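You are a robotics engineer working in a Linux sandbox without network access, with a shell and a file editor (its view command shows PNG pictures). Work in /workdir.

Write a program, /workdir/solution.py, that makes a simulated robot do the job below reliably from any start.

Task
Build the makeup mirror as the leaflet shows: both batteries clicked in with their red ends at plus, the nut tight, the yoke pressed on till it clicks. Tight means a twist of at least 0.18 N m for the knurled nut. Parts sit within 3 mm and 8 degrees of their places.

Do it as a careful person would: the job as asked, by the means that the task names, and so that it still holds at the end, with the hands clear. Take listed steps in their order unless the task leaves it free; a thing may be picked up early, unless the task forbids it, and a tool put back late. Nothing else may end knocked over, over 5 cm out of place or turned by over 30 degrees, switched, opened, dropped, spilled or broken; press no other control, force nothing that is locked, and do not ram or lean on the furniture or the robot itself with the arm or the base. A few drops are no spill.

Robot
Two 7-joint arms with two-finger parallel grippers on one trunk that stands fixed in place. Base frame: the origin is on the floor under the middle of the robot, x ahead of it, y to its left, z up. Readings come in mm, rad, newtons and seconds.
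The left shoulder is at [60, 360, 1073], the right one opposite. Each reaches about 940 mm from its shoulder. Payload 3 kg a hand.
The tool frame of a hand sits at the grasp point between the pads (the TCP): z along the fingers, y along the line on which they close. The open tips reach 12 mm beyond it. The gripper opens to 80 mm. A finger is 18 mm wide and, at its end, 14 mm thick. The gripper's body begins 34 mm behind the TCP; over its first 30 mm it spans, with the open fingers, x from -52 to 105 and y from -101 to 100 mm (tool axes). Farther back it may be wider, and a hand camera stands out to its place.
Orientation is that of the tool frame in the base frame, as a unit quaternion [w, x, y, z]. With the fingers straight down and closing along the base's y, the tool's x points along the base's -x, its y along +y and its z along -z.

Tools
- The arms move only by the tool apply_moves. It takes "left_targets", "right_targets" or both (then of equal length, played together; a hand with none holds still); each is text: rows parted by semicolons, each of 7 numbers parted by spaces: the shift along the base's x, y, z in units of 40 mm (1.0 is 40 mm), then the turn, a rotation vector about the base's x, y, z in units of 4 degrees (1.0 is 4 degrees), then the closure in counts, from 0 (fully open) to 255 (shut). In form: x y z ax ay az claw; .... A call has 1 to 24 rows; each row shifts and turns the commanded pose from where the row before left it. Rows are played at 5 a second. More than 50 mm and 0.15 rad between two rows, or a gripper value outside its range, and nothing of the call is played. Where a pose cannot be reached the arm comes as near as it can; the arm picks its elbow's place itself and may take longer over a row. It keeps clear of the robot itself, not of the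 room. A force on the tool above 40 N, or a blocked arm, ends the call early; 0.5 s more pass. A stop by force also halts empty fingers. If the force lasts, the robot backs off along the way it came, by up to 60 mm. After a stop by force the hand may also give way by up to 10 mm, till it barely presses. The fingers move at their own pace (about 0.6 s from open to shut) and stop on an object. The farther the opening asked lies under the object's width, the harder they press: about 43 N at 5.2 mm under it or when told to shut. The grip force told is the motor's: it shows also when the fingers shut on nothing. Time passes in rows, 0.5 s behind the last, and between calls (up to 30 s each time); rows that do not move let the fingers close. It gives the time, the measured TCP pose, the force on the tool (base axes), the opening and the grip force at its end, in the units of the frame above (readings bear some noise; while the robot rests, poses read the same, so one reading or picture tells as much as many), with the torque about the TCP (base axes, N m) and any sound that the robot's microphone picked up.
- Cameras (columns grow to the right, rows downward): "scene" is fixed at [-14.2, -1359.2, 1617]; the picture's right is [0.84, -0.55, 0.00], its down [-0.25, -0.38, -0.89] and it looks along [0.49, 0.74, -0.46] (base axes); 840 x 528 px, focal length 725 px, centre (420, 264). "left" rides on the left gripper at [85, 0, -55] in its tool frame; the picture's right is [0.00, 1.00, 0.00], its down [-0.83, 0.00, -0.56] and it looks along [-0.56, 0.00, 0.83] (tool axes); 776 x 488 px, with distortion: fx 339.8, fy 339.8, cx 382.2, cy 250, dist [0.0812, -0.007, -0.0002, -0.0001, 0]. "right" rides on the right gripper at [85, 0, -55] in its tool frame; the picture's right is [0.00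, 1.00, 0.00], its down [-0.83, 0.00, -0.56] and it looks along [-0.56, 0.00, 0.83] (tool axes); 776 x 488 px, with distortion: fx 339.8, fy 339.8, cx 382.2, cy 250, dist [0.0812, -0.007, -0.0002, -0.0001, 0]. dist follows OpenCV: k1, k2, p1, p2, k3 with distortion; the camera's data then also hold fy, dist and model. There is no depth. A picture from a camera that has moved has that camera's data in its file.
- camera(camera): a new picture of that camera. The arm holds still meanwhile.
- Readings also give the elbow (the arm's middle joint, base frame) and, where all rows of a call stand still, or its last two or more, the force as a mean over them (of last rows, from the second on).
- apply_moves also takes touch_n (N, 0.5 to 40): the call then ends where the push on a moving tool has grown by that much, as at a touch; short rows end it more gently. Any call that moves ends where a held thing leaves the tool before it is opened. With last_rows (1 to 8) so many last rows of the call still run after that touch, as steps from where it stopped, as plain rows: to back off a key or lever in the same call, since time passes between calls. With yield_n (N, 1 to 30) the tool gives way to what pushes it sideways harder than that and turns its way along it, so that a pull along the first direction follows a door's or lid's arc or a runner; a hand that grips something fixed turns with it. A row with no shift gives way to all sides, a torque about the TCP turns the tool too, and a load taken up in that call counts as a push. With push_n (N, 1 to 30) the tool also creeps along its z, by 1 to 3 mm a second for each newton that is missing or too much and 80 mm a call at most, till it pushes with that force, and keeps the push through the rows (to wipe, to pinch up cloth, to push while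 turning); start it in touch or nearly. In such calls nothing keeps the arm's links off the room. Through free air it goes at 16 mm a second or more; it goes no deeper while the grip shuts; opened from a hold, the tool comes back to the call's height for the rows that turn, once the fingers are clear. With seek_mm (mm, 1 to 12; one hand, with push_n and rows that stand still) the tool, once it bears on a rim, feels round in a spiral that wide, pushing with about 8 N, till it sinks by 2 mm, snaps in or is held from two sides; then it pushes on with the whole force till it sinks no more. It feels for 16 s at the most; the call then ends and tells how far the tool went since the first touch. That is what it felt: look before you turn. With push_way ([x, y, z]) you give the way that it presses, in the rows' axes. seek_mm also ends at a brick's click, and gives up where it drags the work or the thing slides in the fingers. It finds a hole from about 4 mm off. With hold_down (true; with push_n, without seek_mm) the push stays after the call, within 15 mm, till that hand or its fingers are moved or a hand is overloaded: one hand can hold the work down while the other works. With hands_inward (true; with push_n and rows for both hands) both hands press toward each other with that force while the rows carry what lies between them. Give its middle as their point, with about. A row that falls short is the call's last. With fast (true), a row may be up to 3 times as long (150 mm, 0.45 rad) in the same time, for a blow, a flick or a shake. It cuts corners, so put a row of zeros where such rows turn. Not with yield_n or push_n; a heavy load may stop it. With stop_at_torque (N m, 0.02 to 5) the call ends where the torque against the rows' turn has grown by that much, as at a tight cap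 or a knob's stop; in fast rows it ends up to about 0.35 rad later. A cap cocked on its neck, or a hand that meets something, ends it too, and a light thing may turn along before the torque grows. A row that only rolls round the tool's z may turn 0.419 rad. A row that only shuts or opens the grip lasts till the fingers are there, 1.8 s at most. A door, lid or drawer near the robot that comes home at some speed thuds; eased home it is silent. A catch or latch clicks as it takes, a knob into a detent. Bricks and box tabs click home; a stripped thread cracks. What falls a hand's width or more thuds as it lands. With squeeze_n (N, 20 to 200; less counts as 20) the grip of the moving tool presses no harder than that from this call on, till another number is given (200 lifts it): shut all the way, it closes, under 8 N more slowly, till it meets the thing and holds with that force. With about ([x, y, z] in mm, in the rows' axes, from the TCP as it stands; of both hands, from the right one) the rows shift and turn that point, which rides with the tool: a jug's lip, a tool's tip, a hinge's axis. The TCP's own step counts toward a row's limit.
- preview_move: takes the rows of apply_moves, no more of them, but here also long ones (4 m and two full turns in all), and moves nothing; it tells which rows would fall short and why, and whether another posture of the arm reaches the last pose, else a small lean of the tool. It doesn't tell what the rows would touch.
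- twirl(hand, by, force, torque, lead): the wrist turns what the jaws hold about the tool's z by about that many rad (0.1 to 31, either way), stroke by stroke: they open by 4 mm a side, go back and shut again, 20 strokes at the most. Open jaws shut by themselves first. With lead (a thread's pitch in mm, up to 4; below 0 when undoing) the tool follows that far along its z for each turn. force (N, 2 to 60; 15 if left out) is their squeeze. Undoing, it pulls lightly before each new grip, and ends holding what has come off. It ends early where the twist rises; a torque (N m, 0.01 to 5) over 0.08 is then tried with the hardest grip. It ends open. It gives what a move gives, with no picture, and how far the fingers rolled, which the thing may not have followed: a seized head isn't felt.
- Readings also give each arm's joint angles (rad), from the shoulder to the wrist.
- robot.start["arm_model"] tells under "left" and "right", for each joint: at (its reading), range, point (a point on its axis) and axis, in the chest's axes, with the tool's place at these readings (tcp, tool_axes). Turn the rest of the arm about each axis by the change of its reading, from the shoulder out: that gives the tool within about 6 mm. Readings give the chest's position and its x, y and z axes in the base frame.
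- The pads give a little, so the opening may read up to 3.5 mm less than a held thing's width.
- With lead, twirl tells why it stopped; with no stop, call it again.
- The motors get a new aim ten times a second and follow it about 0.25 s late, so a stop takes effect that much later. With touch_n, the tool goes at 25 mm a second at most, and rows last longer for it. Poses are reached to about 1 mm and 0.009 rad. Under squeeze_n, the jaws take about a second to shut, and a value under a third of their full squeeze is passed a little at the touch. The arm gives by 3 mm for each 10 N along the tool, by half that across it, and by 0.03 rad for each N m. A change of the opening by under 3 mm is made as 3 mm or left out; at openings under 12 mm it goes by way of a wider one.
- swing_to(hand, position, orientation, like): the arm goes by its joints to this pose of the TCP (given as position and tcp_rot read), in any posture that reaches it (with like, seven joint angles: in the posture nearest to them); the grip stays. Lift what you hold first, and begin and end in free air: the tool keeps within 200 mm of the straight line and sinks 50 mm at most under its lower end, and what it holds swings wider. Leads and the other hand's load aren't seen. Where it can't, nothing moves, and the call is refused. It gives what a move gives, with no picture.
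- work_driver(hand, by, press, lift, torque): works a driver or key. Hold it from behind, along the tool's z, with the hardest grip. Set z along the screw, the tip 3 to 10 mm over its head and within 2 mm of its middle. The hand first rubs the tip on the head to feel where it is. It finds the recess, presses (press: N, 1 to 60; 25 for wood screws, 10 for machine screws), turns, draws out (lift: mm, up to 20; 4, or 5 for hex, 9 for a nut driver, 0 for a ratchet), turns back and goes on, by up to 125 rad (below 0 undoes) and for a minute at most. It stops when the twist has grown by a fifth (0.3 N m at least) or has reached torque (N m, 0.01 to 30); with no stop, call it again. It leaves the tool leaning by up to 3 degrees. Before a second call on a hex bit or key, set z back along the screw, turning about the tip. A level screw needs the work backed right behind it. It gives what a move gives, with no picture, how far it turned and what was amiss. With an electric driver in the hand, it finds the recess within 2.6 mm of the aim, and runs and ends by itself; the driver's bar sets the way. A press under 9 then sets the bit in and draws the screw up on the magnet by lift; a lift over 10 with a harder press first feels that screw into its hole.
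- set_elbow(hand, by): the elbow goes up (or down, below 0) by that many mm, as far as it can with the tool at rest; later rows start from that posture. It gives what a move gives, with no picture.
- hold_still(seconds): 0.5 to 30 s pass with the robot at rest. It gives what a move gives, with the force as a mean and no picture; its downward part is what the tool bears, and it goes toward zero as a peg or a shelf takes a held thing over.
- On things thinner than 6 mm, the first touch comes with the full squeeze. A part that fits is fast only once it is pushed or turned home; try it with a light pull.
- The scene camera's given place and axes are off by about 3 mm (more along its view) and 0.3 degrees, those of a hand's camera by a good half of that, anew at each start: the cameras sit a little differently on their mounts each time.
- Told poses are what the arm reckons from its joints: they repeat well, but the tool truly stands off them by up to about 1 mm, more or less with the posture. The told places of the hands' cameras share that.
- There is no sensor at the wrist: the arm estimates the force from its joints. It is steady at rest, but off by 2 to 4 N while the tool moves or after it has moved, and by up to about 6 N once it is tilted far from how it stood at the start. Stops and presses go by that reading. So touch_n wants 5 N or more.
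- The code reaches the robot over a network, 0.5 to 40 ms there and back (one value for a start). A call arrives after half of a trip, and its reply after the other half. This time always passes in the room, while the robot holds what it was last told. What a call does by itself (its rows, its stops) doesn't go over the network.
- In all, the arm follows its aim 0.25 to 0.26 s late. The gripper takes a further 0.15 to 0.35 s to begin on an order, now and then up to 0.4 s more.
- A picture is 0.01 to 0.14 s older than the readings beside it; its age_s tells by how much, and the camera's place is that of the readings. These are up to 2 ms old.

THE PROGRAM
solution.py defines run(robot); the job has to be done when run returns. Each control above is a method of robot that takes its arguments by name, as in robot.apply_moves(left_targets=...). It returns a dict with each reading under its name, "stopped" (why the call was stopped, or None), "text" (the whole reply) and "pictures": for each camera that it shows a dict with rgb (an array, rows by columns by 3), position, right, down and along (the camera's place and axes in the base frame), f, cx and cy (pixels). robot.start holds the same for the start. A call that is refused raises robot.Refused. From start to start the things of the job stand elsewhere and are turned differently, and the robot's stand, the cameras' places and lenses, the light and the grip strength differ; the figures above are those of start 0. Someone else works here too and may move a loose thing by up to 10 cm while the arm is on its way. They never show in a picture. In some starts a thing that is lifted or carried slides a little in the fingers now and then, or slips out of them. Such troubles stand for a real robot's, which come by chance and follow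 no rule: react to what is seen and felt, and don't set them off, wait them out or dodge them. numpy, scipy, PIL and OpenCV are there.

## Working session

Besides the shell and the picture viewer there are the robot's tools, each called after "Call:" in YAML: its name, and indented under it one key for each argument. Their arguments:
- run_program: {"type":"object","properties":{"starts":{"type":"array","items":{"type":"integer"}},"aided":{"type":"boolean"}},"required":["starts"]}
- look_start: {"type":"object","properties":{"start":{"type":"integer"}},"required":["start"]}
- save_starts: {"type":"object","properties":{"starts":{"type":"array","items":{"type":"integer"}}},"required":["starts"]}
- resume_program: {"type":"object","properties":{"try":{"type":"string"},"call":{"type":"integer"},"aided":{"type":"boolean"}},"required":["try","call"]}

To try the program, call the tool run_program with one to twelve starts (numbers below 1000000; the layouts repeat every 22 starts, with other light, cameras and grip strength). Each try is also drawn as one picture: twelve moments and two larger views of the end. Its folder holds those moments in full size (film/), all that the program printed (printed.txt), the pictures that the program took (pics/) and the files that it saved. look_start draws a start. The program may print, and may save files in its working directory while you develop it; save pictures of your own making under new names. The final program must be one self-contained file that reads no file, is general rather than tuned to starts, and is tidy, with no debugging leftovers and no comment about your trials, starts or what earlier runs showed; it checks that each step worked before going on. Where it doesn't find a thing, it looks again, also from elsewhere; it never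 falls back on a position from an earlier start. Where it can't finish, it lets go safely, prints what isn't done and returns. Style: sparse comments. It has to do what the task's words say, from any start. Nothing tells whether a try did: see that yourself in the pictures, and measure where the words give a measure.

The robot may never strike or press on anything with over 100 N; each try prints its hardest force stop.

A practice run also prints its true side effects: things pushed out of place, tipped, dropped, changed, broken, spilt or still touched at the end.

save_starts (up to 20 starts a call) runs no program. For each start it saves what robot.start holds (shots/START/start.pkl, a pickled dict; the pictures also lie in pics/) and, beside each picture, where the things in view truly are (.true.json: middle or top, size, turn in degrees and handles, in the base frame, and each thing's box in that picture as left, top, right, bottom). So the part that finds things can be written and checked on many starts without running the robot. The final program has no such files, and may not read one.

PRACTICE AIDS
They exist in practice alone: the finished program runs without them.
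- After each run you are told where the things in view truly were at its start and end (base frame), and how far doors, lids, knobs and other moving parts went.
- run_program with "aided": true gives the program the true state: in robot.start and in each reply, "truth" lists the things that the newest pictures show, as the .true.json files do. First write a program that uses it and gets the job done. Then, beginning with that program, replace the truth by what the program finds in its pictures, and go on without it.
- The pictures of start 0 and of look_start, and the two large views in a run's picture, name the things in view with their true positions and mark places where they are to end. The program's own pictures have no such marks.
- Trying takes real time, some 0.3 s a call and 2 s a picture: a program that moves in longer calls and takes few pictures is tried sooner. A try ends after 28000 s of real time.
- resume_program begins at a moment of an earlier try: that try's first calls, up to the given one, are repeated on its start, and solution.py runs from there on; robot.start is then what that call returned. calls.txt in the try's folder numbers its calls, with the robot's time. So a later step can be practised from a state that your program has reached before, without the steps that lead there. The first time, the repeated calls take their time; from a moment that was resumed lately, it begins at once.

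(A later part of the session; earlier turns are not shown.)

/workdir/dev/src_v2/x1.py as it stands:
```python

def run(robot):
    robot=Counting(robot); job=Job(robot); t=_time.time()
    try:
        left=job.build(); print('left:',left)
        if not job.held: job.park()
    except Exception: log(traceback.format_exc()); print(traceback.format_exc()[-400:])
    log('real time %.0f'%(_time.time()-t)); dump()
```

```bash
cd /workdir; cat dev/src/a_vision.py
```

```text
import collections
import functools
import itertools
import math
import re
from dataclasses import dataclass

import cv2
import numpy as np
from scipy.spatial import cKDTree
from scipy.spatial.transform import Rotation as Rot

X, Y, Z = np.eye(3)
SIDES = (-1, 1)
TABLE = 740.0
inv = np.linalg.inv
norm = np.linalg.norm


# ---------------------------------------------------------------- geometry

def turn(axis, degrees):
    return Rot.from_rotvec(np.radians(degrees) * np.asarray(axis, float)).as_matrix()


def frame(position=(0, 0, 0), rotation=np.eye(3)):
    T = np.eye(4)
    T[:3, :3], T[:3, 3] = rotation, position
    return T


def nudge(six):
    return frame(six[:3], Rot.from_rotvec(six[3:], degrees=True).as_matrix())


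def six_of(T):
    return np.r_[T[:3, 3], Rot.from_matrix(T[:3, :3]).as_rotvec(degrees=True)]


def apply(T, points):
    return np.asarray(points, float) @ T[:3, :3].T + T[:3, 3]


def unit(v):
    return v / np.maximum(norm(v, axis=-1, keepdims=True), 1e-9)


def wrap(degrees):
    return (degrees + 180) % 360 - 180


def heading(v):
    return math.degrees(math.atan2(v[1], v[0]))


def line(a, b, spacing):
    a, b = np.asarray(a, float), np.asarray(b, float)
    n = max(2, round(norm(b - a) / spacing))
    share = (np.arange(n) + 1) / (n + 1)
    return a + share[:, None] * (b - a), np.tile(unit(b - a), (n, 1))


def ring(radius, height, count=12):
    angle = np.arange(count) * 2 * np.pi / count
    return np.c_[radius * np.cos(angle), radius * np.sin(angle), np.full(count, height)]


def mirrored(*points):
    return [(s * x, t * y, z) for x, y, z in points for s in SIDES for t in (SIDES if y else (1,))]


def grid_of(xs, ys, zs):
    return np.stack(np.meshgrid(xs, ys, zs), -1).reshape(-1, 3).astype(float)


class Stroke:
    solid = False

    def __init__(self, a, b):
        self.a, self.b = a, b

    def edges(self, eye, spacing):
        yield line(self.a, self.b, spacing)

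    def raised(self, height):
        return Stroke(self.a + height * Z, self.b + height * Z)


class Cylinder:
    """Its shown edges are among the end circles (a, b) and the sides (s)."""

    def __init__(self, a, b, radius, shown="abs", solid=True):
        self.a, self.b = np.array(a, float), np.array(b, float)
        self.radius, self.shown, self.solid = radius, shown, solid
        self.length = norm(self.b - self.a)
        self.axis = (self.b - self.a) / self.length

    def edges(self, eye, spacing):
        away = eye - self.a
        away = away - (away @ self.axis) * self.axis
        e1 = unit(away)
        e2 = np.cross(self.axis, e1)
        count = int(np.clip(2 * np.pi * self.radius / spacing, 12, 120))
        angle = np.linspace(0, 2 * np.pi, count, endpoint=False)[:, None]
        cos, sin = np.cos(angle), np.sin(angle)
        for key, end in (("a", self.a), ("b", self.b)):
            if key in self.shown:
                yield end + self.radius * (cos * e1 + sin * e2), cos * e2 - sin * e1
        if "s" in self.shown and self.radius < 0.8 * norm(away):
            near = self.radius / norm(away)
            for side in SIDES:
                offset = self.radius * (near * e1 + side * math.sqrt(1 - near ** 2) * e2)
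                yield line(self.a + offset, self.b + offset, spacing)

    def raised(self, height):
        return Cylinder(self.a + height * Z, self.b + height * Z, self.radius, self.shown, self.solid)

    def skin(self, spacing):
        e1 = unit(np.cross(self.axis, (0.6, 0.7, 0.3)))
        spokes = np.concatenate([ring(r, 0, max(6, round(2 * np.pi * r / spacing)))
                                 for r in np.arange(self.radius, 0, -2 * spacing)])
        spokes = spokes[:, :2] @ [e1, np.cross(self.axis, e1)]
        return np.concatenate([spokes + middle for middle in np.linspace(self.a, self.b, 2 + int(self.length / spacing))])

    def span(self, origin, rays, shrink):
        origin = origin - self.a
        height, climb = origin @ self.axis, rays @ self.axis + 1e-9
        o, d = origin - height * self.axis, rays - climb[:, None] * self.axis
        dd, od = (d * d).sum(1) + 1e-9, d @ o
        half = np.sqrt(np.maximum(od ** 2 - dd * (o @ o - (self.radius - shrink) ** 2), 0))
        ends = np.sort([(shrink - height) / climb, (self.length - shrink - height) / climb], axis=0)
        return np.maximum((-od - half) / dd, ends[0]), np.minimum((-od + half) / dd, ends[1])


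class Box:
    """Its shown edges are those along the named axes."""

    def __init__(self, xs, ys, zs, shown="xyz", solid=True):
        self.limits, self.shown, self.solid = np.sort(np.array([xs, ys, zs], float)), shown, solid

    def edges(self, eye, spacing):
        for axis, key in enumerate("xyz"):
            i, j = (axis + 1) % 3, (axis + 2) % 3
            for u in self.limits[i] if key in self.shown else ():
                for v in self.limits[j]:
                    ends = np.zeros((2, 3))
                    ends[:, axis], ends[:, i], ends[:, j] = self.limits[axis], u, v
                    yield line(*ends, spacing)

    def raised(self, height):
        return Box(*(self.limits + height * Z[:, None]), self.shown, self.solid)

    def skin(self, spacing):
        return grid_of(*[np.linspace(low, high, 2 + int((high - low) / spacing)) for low, high in self.limits])

    def span(self, origin, rays, shrink):
        t = np.sort([(self.limits[:, 0] + shrink - origin) / (rays + 1e-9),
                     (self.limits[:, 1] - shrink - origin) / (rays + 1e-9)], axis=0)
        return t[0].max(1), t[1].min(1)


def post(radius, low, high, shown="abs"):
    return Cylinder((0, 0, low), (0, 0, high), radius, shown)


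def circle(radius, height):
    return Cylinder((0, 0, height - 1), (0, 0, height), radius, "b", solid=False)


def hidden(solids, T, eye, points, shrink):
    origin = apply(inv(T), eye)
    rays = apply(inv(T), points) - origin
    blocked = np.zeros(len(points), bool)
    for solid in solids:
        if solid.solid:
            enter, leave = solid.span(origin, rays, shrink)
            blocked |= (leave > np.maximum(enter, 0)) & (enter < 1)
    return blocked


def outline(solids, eye, spacing):
    points, tangents = map(np.concatenate, zip(*[edge for solid in solids for edge in solid.edges(eye, spacing)]))
    seen = ~hidden(solids, np.eye(4), eye, points, 0.25)
    return points[seen], tangents[seen]


def fingers(width):
    steps = ((9.5, 0, 15, -9, 12), (10, 8, 20, -19, -9), (11, 9, 27, -45, -19))
    return [Box((-half, half), (side * (width / 2 + inner), side * (width / 2 + outer)), (low, high), "")
            for side in SIDES for half, inner, outer, low, high in steps]


# ---------------------------------------------------------------- pictures

def camera_pose(picture):
    axes = np.column_stack([picture[key] for key in ("right", "down", "along")])
    return frame(picture["position"], Rot.from_matrix(axes).as_matrix())


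class View:
    """A hand camera's picture. pose is the camera's, tool the hand's; cover lists what blocks the view."""

    def __init__(self, picture, pose, tool, cover=(), wood=None):
        self.picture, self.pose, self.tool, self.cover, self.wood = picture, pose, tool, list(cover), wood
        self.eye = pose[:3, 3]
        r, g, b = cv2.split(cv2.GaussianBlur(picture["rgb"].astype(np.float32), (0, 0), 0.7))
        self.tones = cv2.merge([(r + g + b) / 3, r - g, g - b])

    def colours(self):
        return colour_maps(self.picture["rgb"], wood_colour(self) if self.wood is None else self.wood)

    def project(self, points):
        picture = self.picture
        local = apply(inv(self.pose), points)
        x, y = np.moveaxis(np.clip(local[..., :2] / np.maximum(local[..., 2:], 1), -2, 2), -1, 0)
        k1, k2, p1, p2, k3 = picture["dist"]
        r = x * x + y * y
        gain = 1 + r * (k1 + r * (k2 + r * k3))
        return np.stack([picture["f"] * (x * gain + 2 * p1 * x * y + p2 * (r + 2 * x * x)) + picture["cx"],
                         picture["fy"] * (y * gain + 2 * p2 * x * y + p1 * (r + 2 * y * y)) + picture["cy"]], -1)

    def sees(self, points, margin=4):
        pixels = self.project(points)
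        seen = ((pixels > margin) & (pixels < np.array(self.tones.shape[1::-1]) - margin)).all(1)
        for solids, T in self.cover:
            seen &= ~hidden(solids, T, self.eye, points, -1)
        return seen

    def sample(self, colour, points):
        """The mean of a colour map over those of the points that are in sight."""
        seen = self.sees(points)
        if not seen.any():
            return 0.0
        return float(cv2.remap(self.colours[colour], np.float32(self.project(points[seen]))[None], None, cv2.INTER_LINEAR).mean())

    def lookup(self, grid):
        """Pixels for a grid of points, and weights that favour near, unblocked sight."""
        coarse = grid[::3, ::3].reshape(-1, 3)
        weight = self.sees(coarse) * (400 / norm(coarse - self.eye, axis=1)) ** 3
        weight = weight.reshape(grid[::3, ::3].shape[:2]).repeat(3, 0).repeat(3, 1)[:grid.shape[0], :grid.shape[1]]
        return np.float32(self.project(grid)), np.float32(weight)

    def profiles(self, pixels, normals, offsets):
        """Edge strength across each pixel, at the given offsets along its normal."""
        along = normals[:, ::-1] * (1, -1)
        ends = np.r_[offsets[0] - 1, offsets[0] - 0.5, offsets, offsets[-1] + 0.5, offsets[-1] + 1]
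        spots = pixels[:, None] + ends[:, None] * normals[:, None]
        rows = [cv2.remap(self.tones, np.float32(spots + k * along[:, None]), None, cv2.INTER_CUBIC,
                          borderMode=cv2.BORDER_REPLICATE) for k in (-1.3, 0, 1.3)]
        mean = sum(rows) / 3
        across = norm(mean[:, 3:-1] - mean[:, 1:-3], axis=2)
        askew = norm(rows[2] - rows[0], axis=2)[:, 2:-2] / 2.6
        return across, np.maximum(across - askew, 0)


def edge_terms(solids, T, pivot, view, reach):
    """Edge strengths across a model's visible outline, and how a nudge of the pivot moves that outline."""
    eye = apply(inv(T), view.eye)
    points, tangents = outline(solids, eye, norm(eye) / 90)
    points, tangents = apply(T, points), tangents @ T[:3, :3].T
    pixels = view.project(points)
    ahead = view.project(points + 0.1 * tangents) - pixels
    keep = view.sees(points) & (norm(ahead, axis=1) * norm(points - view.eye, axis=1) > 6)
    if not keep.any():
        return None
    points, pixels, normals = points[keep], pixels[keep], unit(ahead[keep])[:, ::-1] * (1, -1)
    moves = [view.project(apply(pivot @ nudge(step) @ inv(pivot), points)) - pixels for step in 0.1 * np.eye(6)]
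    slopes = np.stack([(move * normals).sum(1) * 10 for move in moves], 1)
    trust = np.minimum(1, norm(points - view.eye, axis=1) / 100) ** 3
    return (slopes, trust, *view.profiles(pixels, normals, np.arange(-reach, reach + 0.1, 0.5)))


def nearest_edges(across, clean, reach):
    offsets = np.arange(-reach, reach + 0.1, 0.5)[1:-1]
    before, middle, after = across[:, :-2], across[:, 1:-1], across[:, 2:]
    peaks = (middle >= before) & (middle > after)
    strength = clean[:, 1:-1] ** 2 / (clean[:, 1:-1] ** 2 + 4.0 ** 2) * peaks
    pick = np.arange(len(across)), (strength * np.exp(-(offsets / reach) ** 2)).argmax(1)
    bend = np.minimum(before[pick] - 2 * middle[pick] + after[pick], -1e-6)
    return offsets[pick[1]] + np.clip(0.25 * (before[pick] - after[pick]) / bend, -0.5, 0.5), strength[pick]


def best_nudge(slopes, clean, reach, spread):
    """A seeded random search for the nudge that puts most of the outline on edges."""
    rows, dice = np.arange(len(slopes)), np.random.default_rng(0)
    size = np.minimum(spread, 0.4 * reach / np.maximum(np.sqrt((slopes ** 2).mean(0)), 1e-3))
    leaders = np.zeros((1, 6))
    for scale in (1, 0.4, 0.2, 0.1):
        merit = clean / (clean + 8)
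        merit = cv2.GaussianBlur(merit, (0, 0), 1 + 0.2 * reach * scale, sigmaY=0.1)
        merit[:, [0, -1]] = 0
        trials = np.resize(leaders, (1200, 6))
        trials[len(leaders):] += scale * size * dice.normal(size=(1200 - len(leaders), 6))
        columns = np.clip(np.rint(2 * (trials @ slopes.T + reach)), 0, merit.shape[1] - 1).astype(int)
        scores = merit[rows, columns].mean(1) - 0.002 * ((trials / spread) ** 2).sum(1)
        leaders = trials[np.argsort(-scores)[:12]]
    return leaders[0]


def fit(solids, T, views, spread, pivot=None, search=8):
    """Lays a model's edges on those in the pictures. spread is the doubt (mm, degrees) in the pivot's axes.

    Gives the pose and the share of the visible outline that lies on edges."""
    pivot = T if pivot is None else pivot
    spread = np.maximum(spread, 1e-3)
    grip, total, share = inv(pivot) @ T, np.zeros(6), 0.0
    for stage, reach in enumerate((search, 3, 2.5, 2, 2)):
        moved = pivot @ nudge(total)
        terms = [edge_terms(solids, moved @ grip, moved, view, reach) for view in views]
        terms = [term for term in terms if term is not None]
        if sum(len(term[0]) for term in terms) < 12:
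            return T, 0.0
        slopes, trust, across, clean = map(np.concatenate, zip(*terms))
        if stage == 0:
            total = best_nudge(slopes, clean, reach, spread) if search > 3 else total
            continue
        gaps, strength = nearest_edges(across, clean, reach)
        step = np.zeros(6)
        for soft in (0.7 * reach, 0.4 * reach, 0.3 * reach):
            weights = trust * strength / (1 + ((gaps - slopes @ step) / soft) ** 2) ** 2
            step = np.linalg.solve(slopes.T * weights @ slopes + np.diag(spread ** -2.0),
                                   slopes.T @ (weights * gaps) - total / spread ** 2)
        total = total + step
        share = np.mean(strength * np.exp(-(gaps - slopes @ step) ** 2 / 2))
    return pivot @ nudge(total) @ grip, share


PADS = [Stroke((x0, side * y0, z0), (x1, side * y1, z1)) for side in SIDES for x0, y0, z0, x1, y1, z1 in (
    (9, 49.3, 9, 9, 49.35, -5), (9, 41, 10.4, 9, 48, 10.4), (9, 47.9, -5, -9, 48.3, -4.6),
    (-9, 48, -4.4, -9, 40.5, -4.2), (-9, 40.2, -4, -9, 40.15, 1.5), (9, 54.25, 9, 9, 54.25, -5))]


def yoke_arc(degrees):
    a = math.radians(degrees)
    return np.array([67.7 * math.sin(a), 0, -66 * math.cos(a)]) * (1 - 0.022 * math.sin(2 * a) ** 2) + 79.5 * Z


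def across(radius, half, shown="abs", solid=True):
    return Cylinder((0, -half, 0), (0, half, 0), radius, shown, solid)


SLOT = 27.0
ROD = [post(5.4, 16, 76, "s"), post(5.9, 76, 92, "s"), post(5, 92, 94, "")]
BLADE = [Box((-4.35, 4.35), (-2.35, 2.35), (94, 108))]
HOLDERS = [solid for y in (-SLOT, SLOT) for s in SIDES for solid in (
    Box((26 * s, 29.5 * s), (y - 9, y + 9), (16, 30.7), "y"),
    Box((17 * s, 23 * s), (y + 7.5, y + 10.4), (16, 27.2), "x"),
    Box((17 * s, 23 * s), (y - 7.5, y - 10.4), (16, 27.2), "x"),
    Stroke((34, y + 0.8 * s, 16), (43.5, y + 0.8 * s, 16)),
    Stroke((38.7 + 0.8 * s, y - 4.8, 16), (38.7 + 0.8 * s, y + 4.8, 16)))]
BASE = [post(64.8, 0, 15.7, "b"), circle(57.7, 16)] + HOLDERS + ROD + BLADE
BATTERY = [Cylinder((-24.5, 0, 0), (11.5, 0, 0), 7), Cylinder((11.5, 0, 0), (24, 0, 0), 7, "bs")]
COVER = [post(64.8, 0, 24, "ab"), post(13.7, 24, 38.8, "bs"), circle(6.2, 38.8)]
COLUMN = [post(10.92, 0.5, 24.27), circle(6.11, 24.1), circle(7.23, 24.95), circle(10.45, 24.95)]
NUT = [post(15.55, 0, 11.9, "b"), circle(6.2, 11.9)]
YOKE = [post(10.45, 0.3, 20.7)] + [solid for s in SIDES for solid in (
    Box((60.2 * s, 76 * s), (-8.45, 8.45), (72.5, 91.3), "xz"), Stroke((76 * s, -8, 91.3), (76 * s, 8, 91.3)),
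    *[Cylinder(yoke_arc(s * a), yoke_arc(s * (a + 10)), 4.06, "s") for a in range(5, 80, 10)])]
HEAD = [across(57.8, 5), across(53.75, 8.2, "ab"), across(43.6, 8.2, "ab", solid=False)] + [
    Box((56 * s, 71.6 * s), (-3.8, 3.8), (-7.3, 7.3)) for s in SIDES]


def ramp(values, low, high):
    return np.clip((values - low) / (high - low), 0, 1)


def wood_colour(view):
    x, y = np.mgrid[520:900:8, -620:340:8]
    points = np.c_[x.ravel(), y.ravel(), np.full(x.size, TABLE)]
    u, v = view.project(points[view.sees(points)]).astype(int).T
    colours = view.picture["rgb"][v, u].astype(float)
    warmth = (colours[:, 0] + 4) / (colours[:, 2] + 4)
    return np.median(colours[warmth > 0.8 * np.percentile(warmth, 90)], 0)


def colour_maps(rgb, wood):
    """How much each pixel looks like each material, judged against the table's wood."""
    smooth = cv2.GaussianBlur(rgb.astype(np.float32), (0, 0), 0.8)
    r, g, b = cv2.split(np.log((smooth + 4) / np.float32(wood + 4)))
    hue, warmth = r - 2 * g + b, (r - b) / 2
    plain = ramp(warmth, -0.14, -0.22) * ramp(hue, 0.2, 0.1)
    maps = dict(copper=ramp(hue, 0.05, 0.12) * ramp(hue, 0.6, 0.4) * ramp(warmth, -0.25, -0.15),
                brass=ramp(hue, -0.08, -0.16), blue=ramp(g - b, -0.45, -0.65) * ramp(r - g, 0, -0.25),
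                red=ramp(hue, 0.3, 0.6) * ramp(r - g, -0.1, 0.15), white=plain * ramp(g, 0.4, 0.6),
                grey=plain * ramp(g, 0.7, 0.55), dark=ramp(g, -0.2, -0.6),
                wood=ramp(abs(hue), 0.1, 0.05) * ramp(warmth, -0.16, -0.08))
    maps.update({"no " + name: 1 - values for name, values in maps.items()})
    return maps


def detect(probes, stance, yaws, views, area, cell, count=3):
    """Slides a pattern of (colour, points) over an area; gives the best (score, pose) pairs."""
    probes = [(colour, apply(stance, points)) for colour, points in probes]
    pad = int(max(norm(points[:, :2], axis=1).max() for _, points in probes) / cell) + 2
    xs, ys = (np.arange(low - pad * cell, high + pad * cell, cell) for low, high in area)
    grid = np.stack(np.meshgrid(xs, ys, [0.0], indexing="ij"), -1)[:, :, 0]
    shape = len(xs) - 2 * pad, len(ys) - 2 * pad

    @functools.cache
    def lookups(height):
        return [view.lookup(grid + height * Z) for view in views]

    @functools.cache
    def layer(colour, height):
        total = sum(weight * cv2.remap(view.colours[colour], pixels, None, cv2.INTER_LINEAR)
                    for view, (pixels, weight) in zip(views, lookups(height)))
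        return (total + 0.004) / (sum(weight for _, weight in lookups(height)) + 0.01)

    best, best_yaw = np.zeros(shape, np.float32), np.zeros(shape)
    for yaw in yaws:
        score = np.ones(shape, np.float32)
        for colour, points in probes:
            total = np.zeros(shape, np.float32)
            for x, y, z in points @ turn(Z, yaw).T:
                i, j = pad + round(x / cell), pad + round(y / cell)
                total += layer(colour, 2 * round(z / 2))[i:i + shape[0], j:j + shape[1]]
            score *= total / len(points)
        best_yaw[score > best] = yaw
        best = np.maximum(best, score)
    found = []
    for _ in range(count):
        i, j = np.unravel_index(best.argmax(), shape)
        pose = frame((xs[i + pad], ys[j + pad], 0), turn(Z, best_yaw[i, j])) @ stance
        found.append((float(best[i, j]) ** (1 / len(probes)), pose))
        cv2.circle(best, (int(j), int(i)), int(20 / cell), 0, -1)
    return found
```

```bash
cd /workdir; cat dev/src/a2_parts.py; cat dev/src/b_arm.py
```

```text
# ---------------------------------------------------------------- finding the parts

def on_table(height, rotation=np.eye(3)):
    return frame((0, 0, TABLE + height), rotation)


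def upright_ring(radius, y, angles):
    return [(radius * math.sin(a), y, radius * math.cos(a)) for a in np.radians(angles)]


@dataclass
class Stance:
    """A way for a thing to lie: the (colour, points) that show it, its pose at the origin, and the yaws and
    heights to try."""
    colours: list
    pose: np.ndarray
    yaws: range = range(1)
    lifts: tuple = (0,)


SHEET = frame((0, 0, 0), turn(X, -30))
LEAFLET = [Box((-211, 211), (0, 2), (0, 305))]
SOLIDS = {"leaflet": LEAFLET, "base": BASE, "head": HEAD, "yoke": YOKE, "cover": COVER, "battery": BATTERY, "nut": NUT,
          "column": COLUMN, "battery rest": [Box((-45, 45), (-40, 40), (-15, -7))],
          "yoke rest": [Box((-40, 40), (-40, 40), (-12, 0)), post(4, 0, 15)],
          "head rest": [Box((-85, 85), (-40, 40), (-73, -61))] + [Box((60 * s, 77 * s), (-9, 9), (-61, 5.5)) for s in SIDES]}
BATTERY_COLOURS = [("blue", grid_of(range(-20, 8, 6), 0, 0)), ("red", grid_of((15, 19, 22), 0, 0)),
                   ("no blue", grid_of((-18, -6, 6), (-12, 12), 0))]
YOKE_COLOURS = [("copper", [yoke_arc(a) for a in range(-75, 76, 10)]), ("copper", ring(6, 18, 6)),
                ("copper", mirrored((74.5, 0, 90), (68, 7, 90), (62, 7, 90)))]
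COVER_COLOURS = [("white", np.r_[ring(60, 24, 16), ring(35, 24, 8)]), ("no white", ring(80, 14, 16)),
                 ("no copper", ring(66, 20, 16)), ("white", ring(30, 24, 16))]
NUT_COLOURS = [("brass", ring(11, 12)), ("no brass", ring(22, 10))]
COLUMN_COLOURS = [("copper", np.r_[ring(8.8, 24, 8), ring(4, 6, 4)]), ("no copper", ring(19, 20))]
LAID_OUT = {
    "leaflet": Stance([("white", grid_of(range(-200, 201, 50), 0, (8, 40))), ("white", grid_of((-204, 204), 0, (8, 40))),
                       ("wood", grid_of(range(-200, 201, 25), -9, -5)), ("no white", grid_of((-220, 220), -2, (-3, 3)))],
                      on_table(0) @ SHEET, range(-135, -44, 2)),
    "base": Stance([("copper", ring(61.5, 16, 16)), ("white", ring(53, 16, 16)), ("no white", ring(70, 16))], on_table(0)),
    "head": Stance([("copper", upright_ring(58, 0, range(-70, 71, 14))), ("white", upright_ring(49, 8, range(0, 360, 20))),
                    ("no white", upright_ring(38, 8, range(0, 360, 30))), ("no wood", mirrored((66, 0, 7)))],
                   on_table(73), range(0, 360, 5)),
    "yoke": Stance(YOKE_COLOURS + [("no copper", mirrored((18, 14, 16), (35, 14, 24), (48, 14, 34)))], on_table(12), range(0, 180, 3)),
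    "cover": Stance(COVER_COLOURS, on_table(0)),
    "battery": Stance(BATTERY_COLOURS, on_table(15), range(0, 360, 10)),
    "nut": Stance(NUT_COLOURS + [("no white", ring(26, 10))], on_table(0)),
    "column": Stance(COLUMN_COLOURS + [("dark", ring(2, 24, 4)), ("no white", ring(26, 12))], on_table(0)),
}
ON_ITS_SIDE = turn(Y, 90)
FALLEN = {
    "base": [LAID_OUT["base"]],
    "head": [Stance(LAID_OUT["head"].colours, on_table(73), range(0, 360, 5), (0, 106)),
             Stance([("copper", upright_ring(56, 5, range(0, 360, 20))), ("white", upright_ring(49, 8, range(0, 360, 20))),
                     ("no white", upright_ring(38, 8, range(0, 360, 30))), ("brass", mirrored((64, 0, 3), (68, 0, -3)))],
                    on_table(8.2, turn(X, 90)), range(0, 180, 4), (0, 12))],
    "yoke": [Stance(LAID_OUT["yoke"].colours, on_table(0), range(0, 180, 3), (0, 12, 94)),
             Stance(YOKE_COLOURS + [("no copper", mirrored((18, 0, 32), (35, 0, 42), (25, 0, 2), (48, 0, 14), (45, 0, 75)))],
                    on_table(10.4, turn(X, 91)), range(0, 360, 3), (0, 12))],
    "cover": [Stance(COVER_COLOURS, on_table(0), lifts=(0, 16))],
    "battery": [Stance(BATTERY_COLOURS, on_table(7), range(0, 360, 10), (0, 8, 16, 24))],
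    "nut": [Stance(NUT_COLOURS, on_table(0), lifts=(0, 12, 40, 90)),
            Stance([("brass", grid_of(0, (-11, -5, 5, 11), (3, 9))), ("no brass", grid_of(0, (-9, 0, 9), (-14, 26)))],
                   on_table(15.5, ON_ITS_SIDE), range(0, 180, 10))],
    "column": [Stance(COLUMN_COLOURS + [("no copper", ring(2, 24, 4))], on_table(0), lifts=(0, 12, 40, 55)),
               Stance([("copper", grid_of(-6, (-6, 0, 6), (3, 12, 21))), ("no copper", grid_of(0, (-17, 17), (3, 12, 21))),
                       ("no copper", grid_of(0, (-7, 0, 7), (-12, 37)))], on_table(10.8, ON_ITS_SIDE), range(0, 180, 10), (0, 12, 40))],
    "head rest": [Stance([("no wood", mirrored((78, 33, -61), (40, 33, -61), (0, 33, -61), (30, 0, -61))),
                          ("wood", mirrored((95, 25, -73), (60, 50, -73), (0, 50, -73)))], on_table(73), range(0, 180, 3))],
}
ON_TABLE = np.array([4, 4, 0.8, 0.2, 0.2, 4])
ANYHOW = np.array([5, 5, 6, 8, 8, 8])
ROUND = ("cover", "column", "nut")
WHOLE_TABLE = (400, 1130), (-720, 480)


def upright_pivot(T):
    return frame(T[:3, 3])


def levelled(name, T):
    """The same pose, rolled so that the y axis of a lying cylinder is level."""
    if name != "battery" and (name not in ROUND or T[2, 2] > 0.99):
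        return T
    axis = T[:3, 0 if name == "battery" else 2]
    side = unit(np.cross(Z, axis))
    columns = [axis, side, np.cross(axis, side)] if name == "battery" else [np.cross(side, axis), side, axis]
    return frame(T[:3, 3], np.column_stack(columns))


def sightings(name, stances, views, area=WHOLE_TABLE):
    """The poses in which a thing seems to lie in an area, the likeliest first."""
    found = []
    for stance, lift in [(stance, lift) for stance in stances for lift in stance.lifts]:
        for score, T in detect(stance.colours, shifted(stance.pose, lift * Z), stance.yaws, views, area, 3):
            if score > 0.6:
                near = sorted(views, key=lambda view: norm(view.eye - T[:3, 3]))[:4]
                T, share = fit(SOLIDS[name], T, near, ON_TABLE, upright_pivot(T))
                found.append((score ** 2 * share, T))
    found.sort(key=lambda pair: -pair[0])
    log('sightings', name, ' '.join('%.2f %s z%.1f' % (m, f1(T[:3, 3]), T[2, 2]) for m, T in found[:5]))  #D
    poses = [T for merit, T in found if merit > 0.2]
    return [T for i, T in enumerate(poses) if all(norm((T - better)[:2, 3]) > 13 for better in poses[:i])]


# ---------------------------------------------------------------- arms

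DOWN = np.diag([-1.0, 1.0, -1.0])
OPEN = 80.0
Posture = collections.namedtuple("Posture", "wrist forearm bend roll")


class Trouble(Exception):
    """A step did not go as planned."""


def hand(yaw, lean=0.0, roll=0.0):
    """Fingers down with the camera toward yaw + 180; lean raises the camera's side."""
    return turn(Z, yaw) @ turn(X, roll) @ turn(Y, lean) @ DOWN


def shifted(T, by):
    return frame(T[:3, 3] + by, T[:3, :3])


def spins(axis, angles):
    return [frame(rotation=turn(axis, angle)) for angle in angles]


def tilt_and_yaw(T):
    axis = np.cross(-Z, T[:3, 2])
    tilt = unit(axis) * math.atan2(norm(axis), -T[2, 2])
    return tilt, heading(-Rot.from_rotvec(-tilt).apply(T[:3, 0]))


def gap(A, B):
    return norm(A[:3, 3] - B[:3, 3]), norm(six_of(inv(A) @ B)[3:])


class Arm:
    def __init__(self, robot, side):
        self.robot, self.side, self.reading, self.opening = robot, side, robot.start, OPEN
        chest = frame(robot.start["chest position"], np.transpose(robot.start["chest axes"]))
        self.shoulder = apply(chest, robot.start["arm_model"][side]["point"][0])
        model = robot.start["arm_model"][side]
        self.roll_range = np.sort(np.degrees(model["range"][6]) * np.dot(model["axis"][6], model["tool_axes"][2]))
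        self.told_mount = inv(self.pose) @ camera_pose(robot.start["pictures"][side])
        self.mount, self.calibrated, self.wood, self.clicked = self.told_mount, False, None, False

    def read(self, name):
        return np.array(self.reading[f"{self.side}_{name}"], float)

    @property
    def pose(self):
        return frame(self.read("position"), Rot.from_quat(np.roll(self.read("tcp_rot"), -1)).as_matrix())

    @property
    def width(self):
        return float(self.read("grip_width"))

    def posture(self, T):
        """Estimates the wrist's centre, the forearm's direction, and the wrist's bend and roll, with the elbow up."""
        flange, z = apply(T, (0, 0, -207)), T[:3, 2]
        wrist = flange - 88 * unit(flange - self.shoulder)
        for _ in range(3):
            span = wrist - self.shoulder
            length = np.clip(norm(span), 100, 719)
            corner = math.degrees(math.acos((length ** 2 + 393 ** 2 - 327 ** 2) / (2 * length * 393)))
            across_arm = unit(np.cross(Z, span))
            forearm = turn(across_arm, corner + 12) @ unit(span)
            pin = np.cross(forearm, z)
            sign = 1 if pin @ across_arm > -0.3 * norm(pin) else -1
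            pin = sign * unit(pin)
            wrist = flange - 88 * np.cross(z, pin)
        bend = sign * math.degrees(math.acos(np.clip(forearm @ z, -1, 1)))
        roll = math.degrees(math.atan2(np.cross(pin, T[:3, 1]) @ z, pin @ T[:3, 1]))
        middle = self.roll_range.mean()
        return Posture(wrist, forearm, bend, middle + wrap(roll - middle))

    def slack(self, T):
        """How far a pose lies inside the arm's reach; below 0 it is out of reach."""
        wrist, _, bend, roll = self.posture(T)
        return min(714 - norm(wrist - self.shoulder), bend + 10,
                   3 * (roll - self.roll_range[0] - 5), 3 * (self.roll_range[1] - roll - 5))

    def route(self, start, goal, step=40.0, spin=8.0):
        """Poses from start to goal, turning the way round that keeps the wrist in its range."""
        (tilt0, yaw0), (tilt1, yaw1) = tilt_and_yaw(start), tilt_and_yaw(goal)
        radial0, radial1 = (heading(T[:3, 3] - self.shoulder) for T in (start, goal))
        wanted = radial1 - radial0 - (self.posture(goal).roll - self.posture(start).roll)
        swing = wrap(yaw1 - yaw0)
        if abs(swing) > 20:
            swing += 360 * round((wanted - swing) / 360)
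        shift = goal[:3, 3] - start[:3, 3]
        count = math.ceil(max(norm(shift) / step, math.hypot(swing, np.degrees(norm(tilt1 - tilt0))) / spin, 1))
        speeds = np.r_[0.3, 0.7, np.ones(count - 2), 0.7, 0.3] if count > 1 else np.ones(1)
        return [frame(start[:3, 3] + k * shift, Rot.from_rotvec(tilt0 + k * (tilt1 - tilt0)).as_matrix()
                      @ hand(yaw0 + k * swing)) for k in np.cumsum(speeds) / speeds.sum()]

    def rows(self, start, poses):
        claw = round(255 * (1 - self.opening / OPEN))
        for a, b in zip([start] + poses, poses):
            spin = Rot.from_matrix(b[:3, :3] @ a[:3, :3].T).as_rotvec(degrees=True)
            yield " ".join(f"{v:.4f}" for v in np.r_[(b[:3, 3] - a[:3, 3]) / 40, spin / 4]) + f" {claw}"

    def play(self, poses, **options):
        """Moves through the poses; gives why the robot stopped early, or None."""
        rows = list(self.rows(self.pose, poses))
        for i in range(0, len(rows), 24):
            self.reading = self.robot.apply_moves(**{f"{self.side}_targets": ";".join(rows[i:i + 24])}, **options)
            self.clicked |= bool(re.search(r"^heard.*(snap|click)", self.reading["text"], re.M))
            if self.reading["stopped"]:
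                break
        log_move(self, poses[-1], len(rows), options)  #D
        return self.reading["stopped"]

    def move(self, goal, step=40.0, **options):
        return self.play(self.route(self.pose, goal, step), **options)

    def go(self, goal, step=40.0, within=None, **options):
        """A move through free air."""
        for _ in range(3):
            stopped = self.move(goal, step, **options)
            if stopped:
                raise Trouble(stopped)
            distance, angle = gap(self.pose, goal)
            if distance < (within or 3) and angle < (within or 2):
                return
        if distance > 4 or angle > 3:
            raise Trouble("a pose was out of reach")

    def lower(self, depth, force=8, step=4.0):
        """Goes straight down till it touches something; tells whether it did."""
        return bool(self.move(shifted(self.pose, -depth * Z), step, touch_n=force))

    def rise(self, height, step=20.0):
        stopped = self.move(shifted(self.pose, height * Z), step)
        if stopped:
            raise Trouble(stopped)

    def spin(self, degrees, step=20.0, **options):
        """Turns the downward hand about its own axis, anticlockwise from above."""
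        count = math.ceil(abs(degrees) / step + 1e-6)
        speeds = np.r_[0.4, np.ones(count), 0.4]
        return self.play([self.pose @ spin for spin in spins(-Z, degrees * np.cumsum(speeds) / speeds.sum())], **options)

    def seek(self):
        """Feels round for the hole under a part that bears on a rim."""
        self.play([self.pose] * 3, push_n=10, seek_mm=6, push_way=[0, 0, -1])

    def press(self):
        """Presses straight down, harder each time, till something has clicked; tells whether it has."""
        for force, step in ((24, 1.2), (32, 1.2), (39, 1.2), (39, 2.5), (39, 4)):
            if not self.clicked:
                self.lower(22, force, step)
        return self.clicked

    def jaws(self, opening):
        self.opening = opening
        self.play([self.pose] * 2)
        return self.width

    def view_of(self, picture):
        tool = camera_pose(picture) @ inv(self.told_mount)
        return View(picture, tool @ self.mount, tool, [(fingers(self.width), tool)], self.wood)

    def look(self):
        view = self.view_of(self.robot.camera(camera=self.side)["pictures"][self.side])
        note_view(view, self)  #D
        return view

    def calibrate(self, picture):
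        """Corrects the camera's mount by where the open fingers show in a picture."""
        camera = camera_pose(picture)
        tool = camera @ inv(self.told_mount)
        seen, share = fit(PADS, tool, [View(picture, camera, tool)], np.array([1.5, 1.5, 2.5, 0.15, 0.15, 0.15]), camera, 30)
        log('calib', self.side, f2(six_of(inv(tool) @ seen)), '%.2f' % share)  #D
        if share > 0.65:
            self.mount, self.calibrated = inv(seen) @ camera, True
```

```bash
cd /workdir; cat dev/src/c_plan.py; cat dev/src/x1.py dev/src/x2.py dev/src/z_debug.py
```

```text
# ---------------------------------------------------------------- room to move

HAND = [Box((-20.5, 20.5), (-101, 101), (-60, -34)), Box((-28, 28), (-101, 101), (-105, -60)),
        Box((-52, -20), (-17, 17), (-82, -45)), Box((78, 112), (-18, 18), (-82, -50)),
        Box((20, 55), (-9, 9), (-100, -80)), Box((55, 85), (-9, 9), (-92, -70)), Box((-48, 48), (-48, 48), (-260, -105))]
HAND_CORNERS = np.concatenate([grid_of(*box.limits) for box in HAND])
SKINS = {name: np.concatenate([solid.skin(14 if name == "leaflet" else 6) for solid in solids if solid.solid])
         for name, solids in SOLIDS.items()}


def distance_to(boxes, points):
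    limits = np.array([box.limits for box in boxes])
    beyond = np.maximum(limits[:, None, :, 0] - points, points - limits[:, None, :, 1])
    return (norm(np.maximum(beyond, 0), axis=2) + np.minimum(beyond.max(2), 0)).min(initial=100)


def stand(x, y, z, rotation=np.eye(3)):
    return frame((x, y, z), rotation)


def grip_at(height, lean, ahead=0.0, yaw=0.0):
    rotation = hand(yaw, lean)
    return frame(height * Z + ahead * rotation[:, 2], rotation)


def kind(key):
    return key.rstrip(" 12")


def middle_of(name, T):
    return apply(T, SKINS[name].mean(0))


@dataclass
class Part:
    """grips are (cost, hand pose) in the part's frame, and hold for each of its turns; widths are the least and the most
    that they span. seat is the part's height in the base, doubt how far it may settle in the fingers."""
    widths: tuple
    opening: float
    seat: float
    grips: list
    turns: list
    doubt: tuple = (1.5, 0.5, 2.5, 1.5, 4, 1.5)


ANY_YAW = spins(Z, range(0, 360, 15))
HALF_TURN = spins(Z, (0, 180))
FLIPS = {"column": stand(0, 0, 24.8, turn(X, 180)), "nut": stand(0, 0, 11.9, turn(X, 180))}
POCKET_GRIPS = [(8, shifted(grip_at(81, lean, -11, 90), 68 * s * X)) for s in SIDES for lean in (-45, -55)]
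POST_GRIPS = [stand(68.5 * s, 13 * t, -43, hand(90 * t, lean)) for s in SIDES for t in SIDES for lean in (35, 38, 45, 52)]
PARTS = {
    "base": Part((11.8,), 40, 0, [(lean / 10, grip_at(84, lean)) for lean in (0, 15, 30, 45)], ANY_YAW),
    "battery": Part((49.5,), 66, 27, [(abs(lean) / 10 + 5 * (ahead < -8), grip_at(0, lean, ahead, 90))
                                      for lean in range(-20, 41, 10) for ahead in (-8, -12)], HALF_TURN, (0.8, 0.5, 1.5, 2, 0.1, 2)),
    "cover": Part((26.6,), 56, 16, [(abs(lean - 42) / 3, shifted(grip_at(43.5, lean), 1.3 * X)) for lean in (42, 47)], ANY_YAW),
    "column": Part((21.1,), 50, 55, [(lean / 10, grip_at(24 + lean / 15, lean)) for lean in (0, 15, 30)]
                   + [(8, grip_at(16, lean, -8)) for lean in (-45, -55)], ANY_YAW + [FLIPS["column"] @ spin for spin in ANY_YAW]),
    "nut": Part((31.0,), 60, 80, [(lean / 10, grip_at(14 + lean / 15, lean)) for lean in (0, 15, 30)]
                + [(8, grip_at(7, lean, -10)) for lean in (-45, -55)], ANY_YAW + [FLIPS["nut"] @ spin for spin in ANY_YAW]),
    "yoke": Part((16.4, 20.9), 44, 94, [(0, grip_at(17, 0, yaw=yaw)) for yaw in (-19, 19)], HALF_TURN, (1.5, 0.5, 2.5, 2, 4, 3)),
    "head": Part((16.0,), 50, 179, [(abs(lean) / 10 + abs(around) / 15, frame(turn(Y, around) @ (47 * Z), hand(0, lean)))
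                                    for lean in range(-50, 51, 10) for around in (0, 20, 40, -20, -40) if lean * around >= 0], HALF_TURN),
}


def right_way_up(name, hold):
    """A tube's ends are alike: its top is the one toward the hand."""
    return hold @ FLIPS[name] if name in FLIPS and hold[2, 2] > 0 else hold


class Table:
    """What is known to lie where, and what the hands can do there."""

    def __init__(self):
        self.loose, self.fitted, self.wall, self.views = {}, [], 480.0, []

    @property
    def base(self):
        return self.loose["base"]

    def has(self, name):
        return any(name == fitted for fitted, _ in self.fitted)

    def obstacles(self, *without):
        things = [(kind(key), T) for key, T in self.loose.items() if key not in without]
        if "base" in self.loose and "base" not in without:
            things += [(name, self.base @ T) for name, T in self.fitted]
        return np.concatenate([apply(T, SKINS[name]) for name, T in things] + [np.zeros((1, 3))])

    def room(self, arm, T, jaws, points, gripped=np.zeros((0, 3))):
        """The least gap between the arm and the points, the table or the wall; only the fingers may touch gripped."""
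        local = apply(inv(T), points[norm(points - apply(T, (0, 0, -80)), axis=1) < 220])
        wrist, forearm, _, _ = arm.posture(T)
        along = np.clip((wrist - points) @ forearm, 0, 250)
        corners = apply(T, HAND_CORNERS)
        tips = apply(T, mirrored((9, max(jaws) / 2 + 14, 12)))
        return min(distance_to(HAND + [box for width in jaws for box in fingers(width)], local),
                   distance_to(HAND, apply(inv(T), gripped)),
                   norm(points - wrist + along[:, None] * forearm, axis=1).min() - 70,
                   corners[:, 2].min() - TABLE, wrist[2] - TABLE - 70, 4 * (tips[:, 2].min() - TABLE),
                   self.wall - corners[:, 1].max(), self.wall - wrist[1] - 130)

    def effort(self, arm, T, jaws, points, gripped=np.zeros((0, 3)), grace=0):
        """The cost of coming down to a pose; infinite where it is out of reach or in the way of something."""
        slack = min(arm.slack(T), arm.slack(shifted(T, 70 * Z)))
        room = math.inf if slack >= -2 * grace else -math.inf
        for up in (0, 12, 30, 55):
            if room >= -grace:
                room = min(room, self.room(arm, shifted(T, up * Z), jaws, points, gripped))
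        if room < -grace:
            return math.inf
        return 4 * math.exp(-slack / 15) + 8 * math.exp(-room / 4) + abs(arm.posture(T).roll - arm.posture(arm.pose).roll) / 400

    def plan_place(self, arm, name, hold, targets, points, grace=0):
        """The cost, target and hand pose of the easiest way to put a held part at one of the targets."""
        poses = [target @ inv(hold) for target in targets]
        costs = [self.effort(arm, pose, [PARTS[name].widths[-1] + 8], points, grace=grace) for pose in poses]
        best = np.argmin(costs)
        return costs[best], targets[best], poses[best]

    def plan_grip(self, arm, key, targets, T=None):
        """The cost and hand pose of the easiest grip on a loose part that also serves to put it at one of the targets."""
        name, T, points = kind(key), self.loose[key] if T is None else T, self.obstacles(key)
        part, gripped = PARTS[name], apply(T, SKINS[name])
        jaws = part.opening, part.widths[-1] + 4
        grips = POCKET_GRIPS if name == "yoke" and T[2, 2] < 0.8 else part.grips
        options = [(cost + 20 * abs((T @ spin @ grip)[2, 1]) + self.effort(arm, T @ spin @ grip, jaws, points, gripped), spin @ grip)
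                   for cost, grip in grips for spin in part.turns if (T @ spin @ grip)[2, 2] < -0.5]
        best = math.inf, None
        for cost, grip in sorted(options, key=lambda option: option[0])[:16]:
            if cost < best[0] - 0.5:
                cost += self.plan_place(arm, name, right_way_up(name, inv(grip)), targets, points)[0]
                best = min(best, (cost, T @ grip), key=lambda option: option[0])
        log('plan', arm.side, key, '%.1f' % best[0], best[1] is not None and 'yaw %.0f tilt %.0f' % (tilt_and_yaw(best[1])[1], np.degrees(norm(tilt_and_yaw(best[1])[0]))))  #D
        return best

    def plan_way(self, arm, goal, load=None):
        """Poses that lead up, over what is in the way, and down to the goal; load is the held part's skin."""
        points, start = self.obstacles(), arm.pose
        nearby = cKDTree(points)

        def clearance(T):
            room = min(self.room(arm, T, [OPEN], points), arm.slack(T) + 25)
            if load is None:
                return room
            carried = apply(T, load)
            return min(room, nearby.query(carried, distance_upper_bound=40)[0].min() / 1.8, carried[:, 2].min() - TABLE)

        ways = []
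        for inward in (0, 70, 140):
            for height in TABLE + np.arange(40 if load is not None else 165, 360, 25):
                ends = [shifted(T, max(0, height - T[2, 3]) * Z) for T in (start, goal)]
                inner = [shifted(T, inward * unit((arm.shoulder - T[:3, 3]) * (1, 1, 0))) for T in ends if inward]
                stops = [start, ends[0], *inner, ends[1], goal]
                legs = [arm.route(a, b) if max(gap(a, b)) > 0.01 else [] for a, b in zip(stops, stops[1:])]
                least = min(map(clearance, ends + sum(legs[1:-1], [])))
                ways.append((least, sum(legs, [])))
                if least > 16:
                    log('way', inward, height, round(least))  #D
                    return ways[-1][1]
        least, poses = max(ways, key=lambda way: way[0])
        log('way poor', round(least))  #D
        if least < 0:
            raise Trouble("there is no free way")
        return poses

    def is_bare(self, spot, radius, nearby):
        """Whether a round spot is on the table, with no other thing on it."""
        if nearby.query(spot[:2])[0] < radius:
            return False
        edge = ring(radius, TABLE, 16) + (*spot[:2], 0)
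        return all(any(view.sample("no wood", point[None]) < 0.5 for view in self.views if view.sees(point[None])[0])
                   for point in edge[edge[:, 0] < 600])

    def find_wall(self):
        """The wall on the left runs along the table's edge."""
        view, ys = self.views[0], np.arange(380, 700, 5)
        wood = [y for y in ys if view.sample("wood", grid_of(range(620, 800, 15), y, TABLE)) > 0.5]
        self.wall = max(wood, default=440) + 20.0
        log('wall', self.wall)  #D

def run(robot):
    robot=Counting(robot); job=Job(robot); t=_time.time()
    rng=np.random.default_rng(int(abs(robot.start['right_position'][0])*10)+1)
    for n in STRESS: DROPS[n]=[rng.uniform(.15,.95)]
    try: work(job, job.steps())
    except Exception: log(traceback.format_exc()); print(traceback.format_exc()[-400:])
    log('real time %.0f'%(_time.time()-t)); dump()
STRESS=('battery','cover','column','nut','yoke','head')

def run(robot):
    robot=Counting(robot); job=resumed(robot,'023_start9','tightening the nut6'); arm=job.right
    try:
        arm.opening=0; arm.look()
        arm.play([arm.pose]*3,push_n=12,seek_mm=6,push_way=[0,0,-1]); log(arm.reading['text']); arm.look()
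        log(arm.press()); arm.look()
    except Exception: log(traceback.format_exc()); print(traceback.format_exc()[-600:])
    dump()


import pickle, traceback, time as _time
def extra(r): return [l[:120] for l in r['text'].split('\n') if not l.startswith(('left','right','chest','time','head pan','stops so'))]
def f1(v): return '('+' '.join('%.1f'%x for x in np.ravel(v))+')'
def f2(v): return '('+' '.join('%.2f'%x for x in np.ravel(v))+')'
CALLS=[0]; FITS=[]; VIEWS=[]; STATES={}
def log(*a):
    with open('log.txt','a') as f: print('[%d]'%CALLS[0],*a,file=f)
def log_move(arm,goal,n,options):
    e=arm.pose[:3,3]-goal[:3,3]
    log('  mv',arm.side[0],'t%.0f'%arm.reading['time_s'],n,f1(arm.pose[:3,3]),'y%.0f'%tilt_and_yaw(arm.pose)[1],'e',f1(e),'%.1f'%gap(arm.pose,goal)[1],'F',f1(arm.read('ft_force')),'Tz %.2f'%arm.read('wrist_torque')[2],'w%.1f'%arm.width,' '.join('%s=%s'%kv for kv in options.items()),extra(arm.reading) or '')
TN=dict(leaflet='mirror leaflet',base='mirror base',head='mirror head',yoke='yoke',cover='battery cover',battery='battery',nut='knurled nut',column='column')
MID=dict(base=54.5,cover=19.5,column=12.5,nut=6,yoke=45.5,head=0,battery=0,leaflet=0)
def note_pose(tag,key,T,robot):
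    if 'rest' in key: return log(tag,key,f1(T[:3,3]),'%.1f'%heading(T[:,0]),[(t['centre'],t['yaw'],t['tilt']) for t in robot.truth if t['name']=='mirror rest'])
    n=key.split()[0]; c=apply(T,MID[n]*Z); t=[t for t in robot.truth if t['name']==TN[n]]; s=''
    if t and n!='leaflet':
        t=min(t,key=lambda t:norm(c-t['centre'])); s='err '+f1(c-t['centre'])+('' if n in ROUND else ' yaw %.1f'%((heading(T[:,0])-t['yaw']+90)%180-90))
    log(tag,key,f1(T[:3,3]),'%.1f'%heading(T[:,0]),s)
def note_view(view,arm):
    view.call=CALLS[0]; VIEWS.append(dict(call=CALLS[0],side=arm.side,pose=view.pose,tool=view.tool,width=arm.width,at=view.picture['position'],truth=arm.robot.truth))
    log('look',arm.side[0],'|'.join('%s %s y%d t%d'%(t['name'].split()[-1],f1(t['centre']).replace('.0',''),t['yaw'],t['tilt']) for t in arm.robot.truth if 'rest' not in t['name'] and 'leaf' not in t['name'] and norm(np.array(t['centre'])-view.tool[:3,3])<170))
def note_fit(name,view,T0,T,share,solids=None):
    FITS.append(dict(name=name,call=getattr(view,'call',0),T0=T0,T=T,share=share))
def dump():
    pickle.dump(dict(fits=FITS,views=VIEWS,states=STATES),open('dbg.pkl','wb'))
def save_state(job,tag):
    STATES[tag]=pickle.loads(pickle.dumps(dict(call=CALLS[0],job={k:v for k,v in job.__dict__.items() if k not in('robot','left','right','views','arm')},active=job.arm.side,views=[(v.picture,v.pose,v.tool) for v in job.views] if tag.startswith('looking') else None,arms={a.side:dict(wood=a.wood,calibrated=a.calibrated,told_mount=a.told_mount,mount=a.mount,opening=a.opening,shoulder=a.shoulder,roll_range=a.roll_range) for a in(job.left,job.right)})))
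    log('=====',tag)
def note_nut(job):
    y={t['name']:t['yaw'] for t in job.robot.truth}
    if 'knurled nut' in y and 'mirror base' in y: log('nut rel %.0f'%((y['mirror base']-y['knurled nut'])%360),'base',y['mirror base'])
DROPS={}
def drop_test(job,poses):
    n=job.held and kind(job.held)
    if DROPS.get(n) and len(poses)>6:
        k=max(1,round(DROPS[n].pop(0)*len(poses))); arm=job.arm; arm.play(poses[:k]); arm.jaws(min(80,arm.width+12)); arm.jaws(0); log('DROPPED',n,f1(arm.pose[:3,3])); raise Trouble('dropped on purpose')
    return poses
class Counting:
    def __init__(s,r): s._r=r; s.start=r.start; s.Refused=r.Refused; s.truth=r.start.get('truth',[])
    def __getattr__(s,n):
        f=getattr(s._r,n)
        def g(**k):
            CALLS[0]+=1; r=f(**k)
            if r.get('truth'): s.truth=r['truth']
            return r
        return g
def resumed(robot,run,tag,root=None):
    st=pickle.load(open('/workdir/runs/%s/dbg.pkl'%run,'rb'))['states'][tag]
    job=Job.__new__(Job); job.robot=robot; job.__dict__.update(st['job']); CALLS[0]=st['call']
    for side in('left','right'):
        a=Arm.__new__(Arm); a.robot=robot; a.side=side; a.clicked=False; a.__dict__.update(st['arms'][side]); setattr(job,side,a)
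    job.arm=getattr(job,st['active']); job.views=[View(*v) for v in pickle.load(open('/workdir/runs/%s/dbg.pkl'%(root or run),'rb'))['states']['looking over the table']['views']]
    r=robot.hold_still(seconds=0.5); job.left.reading=job.right.reading=r
    return job
```

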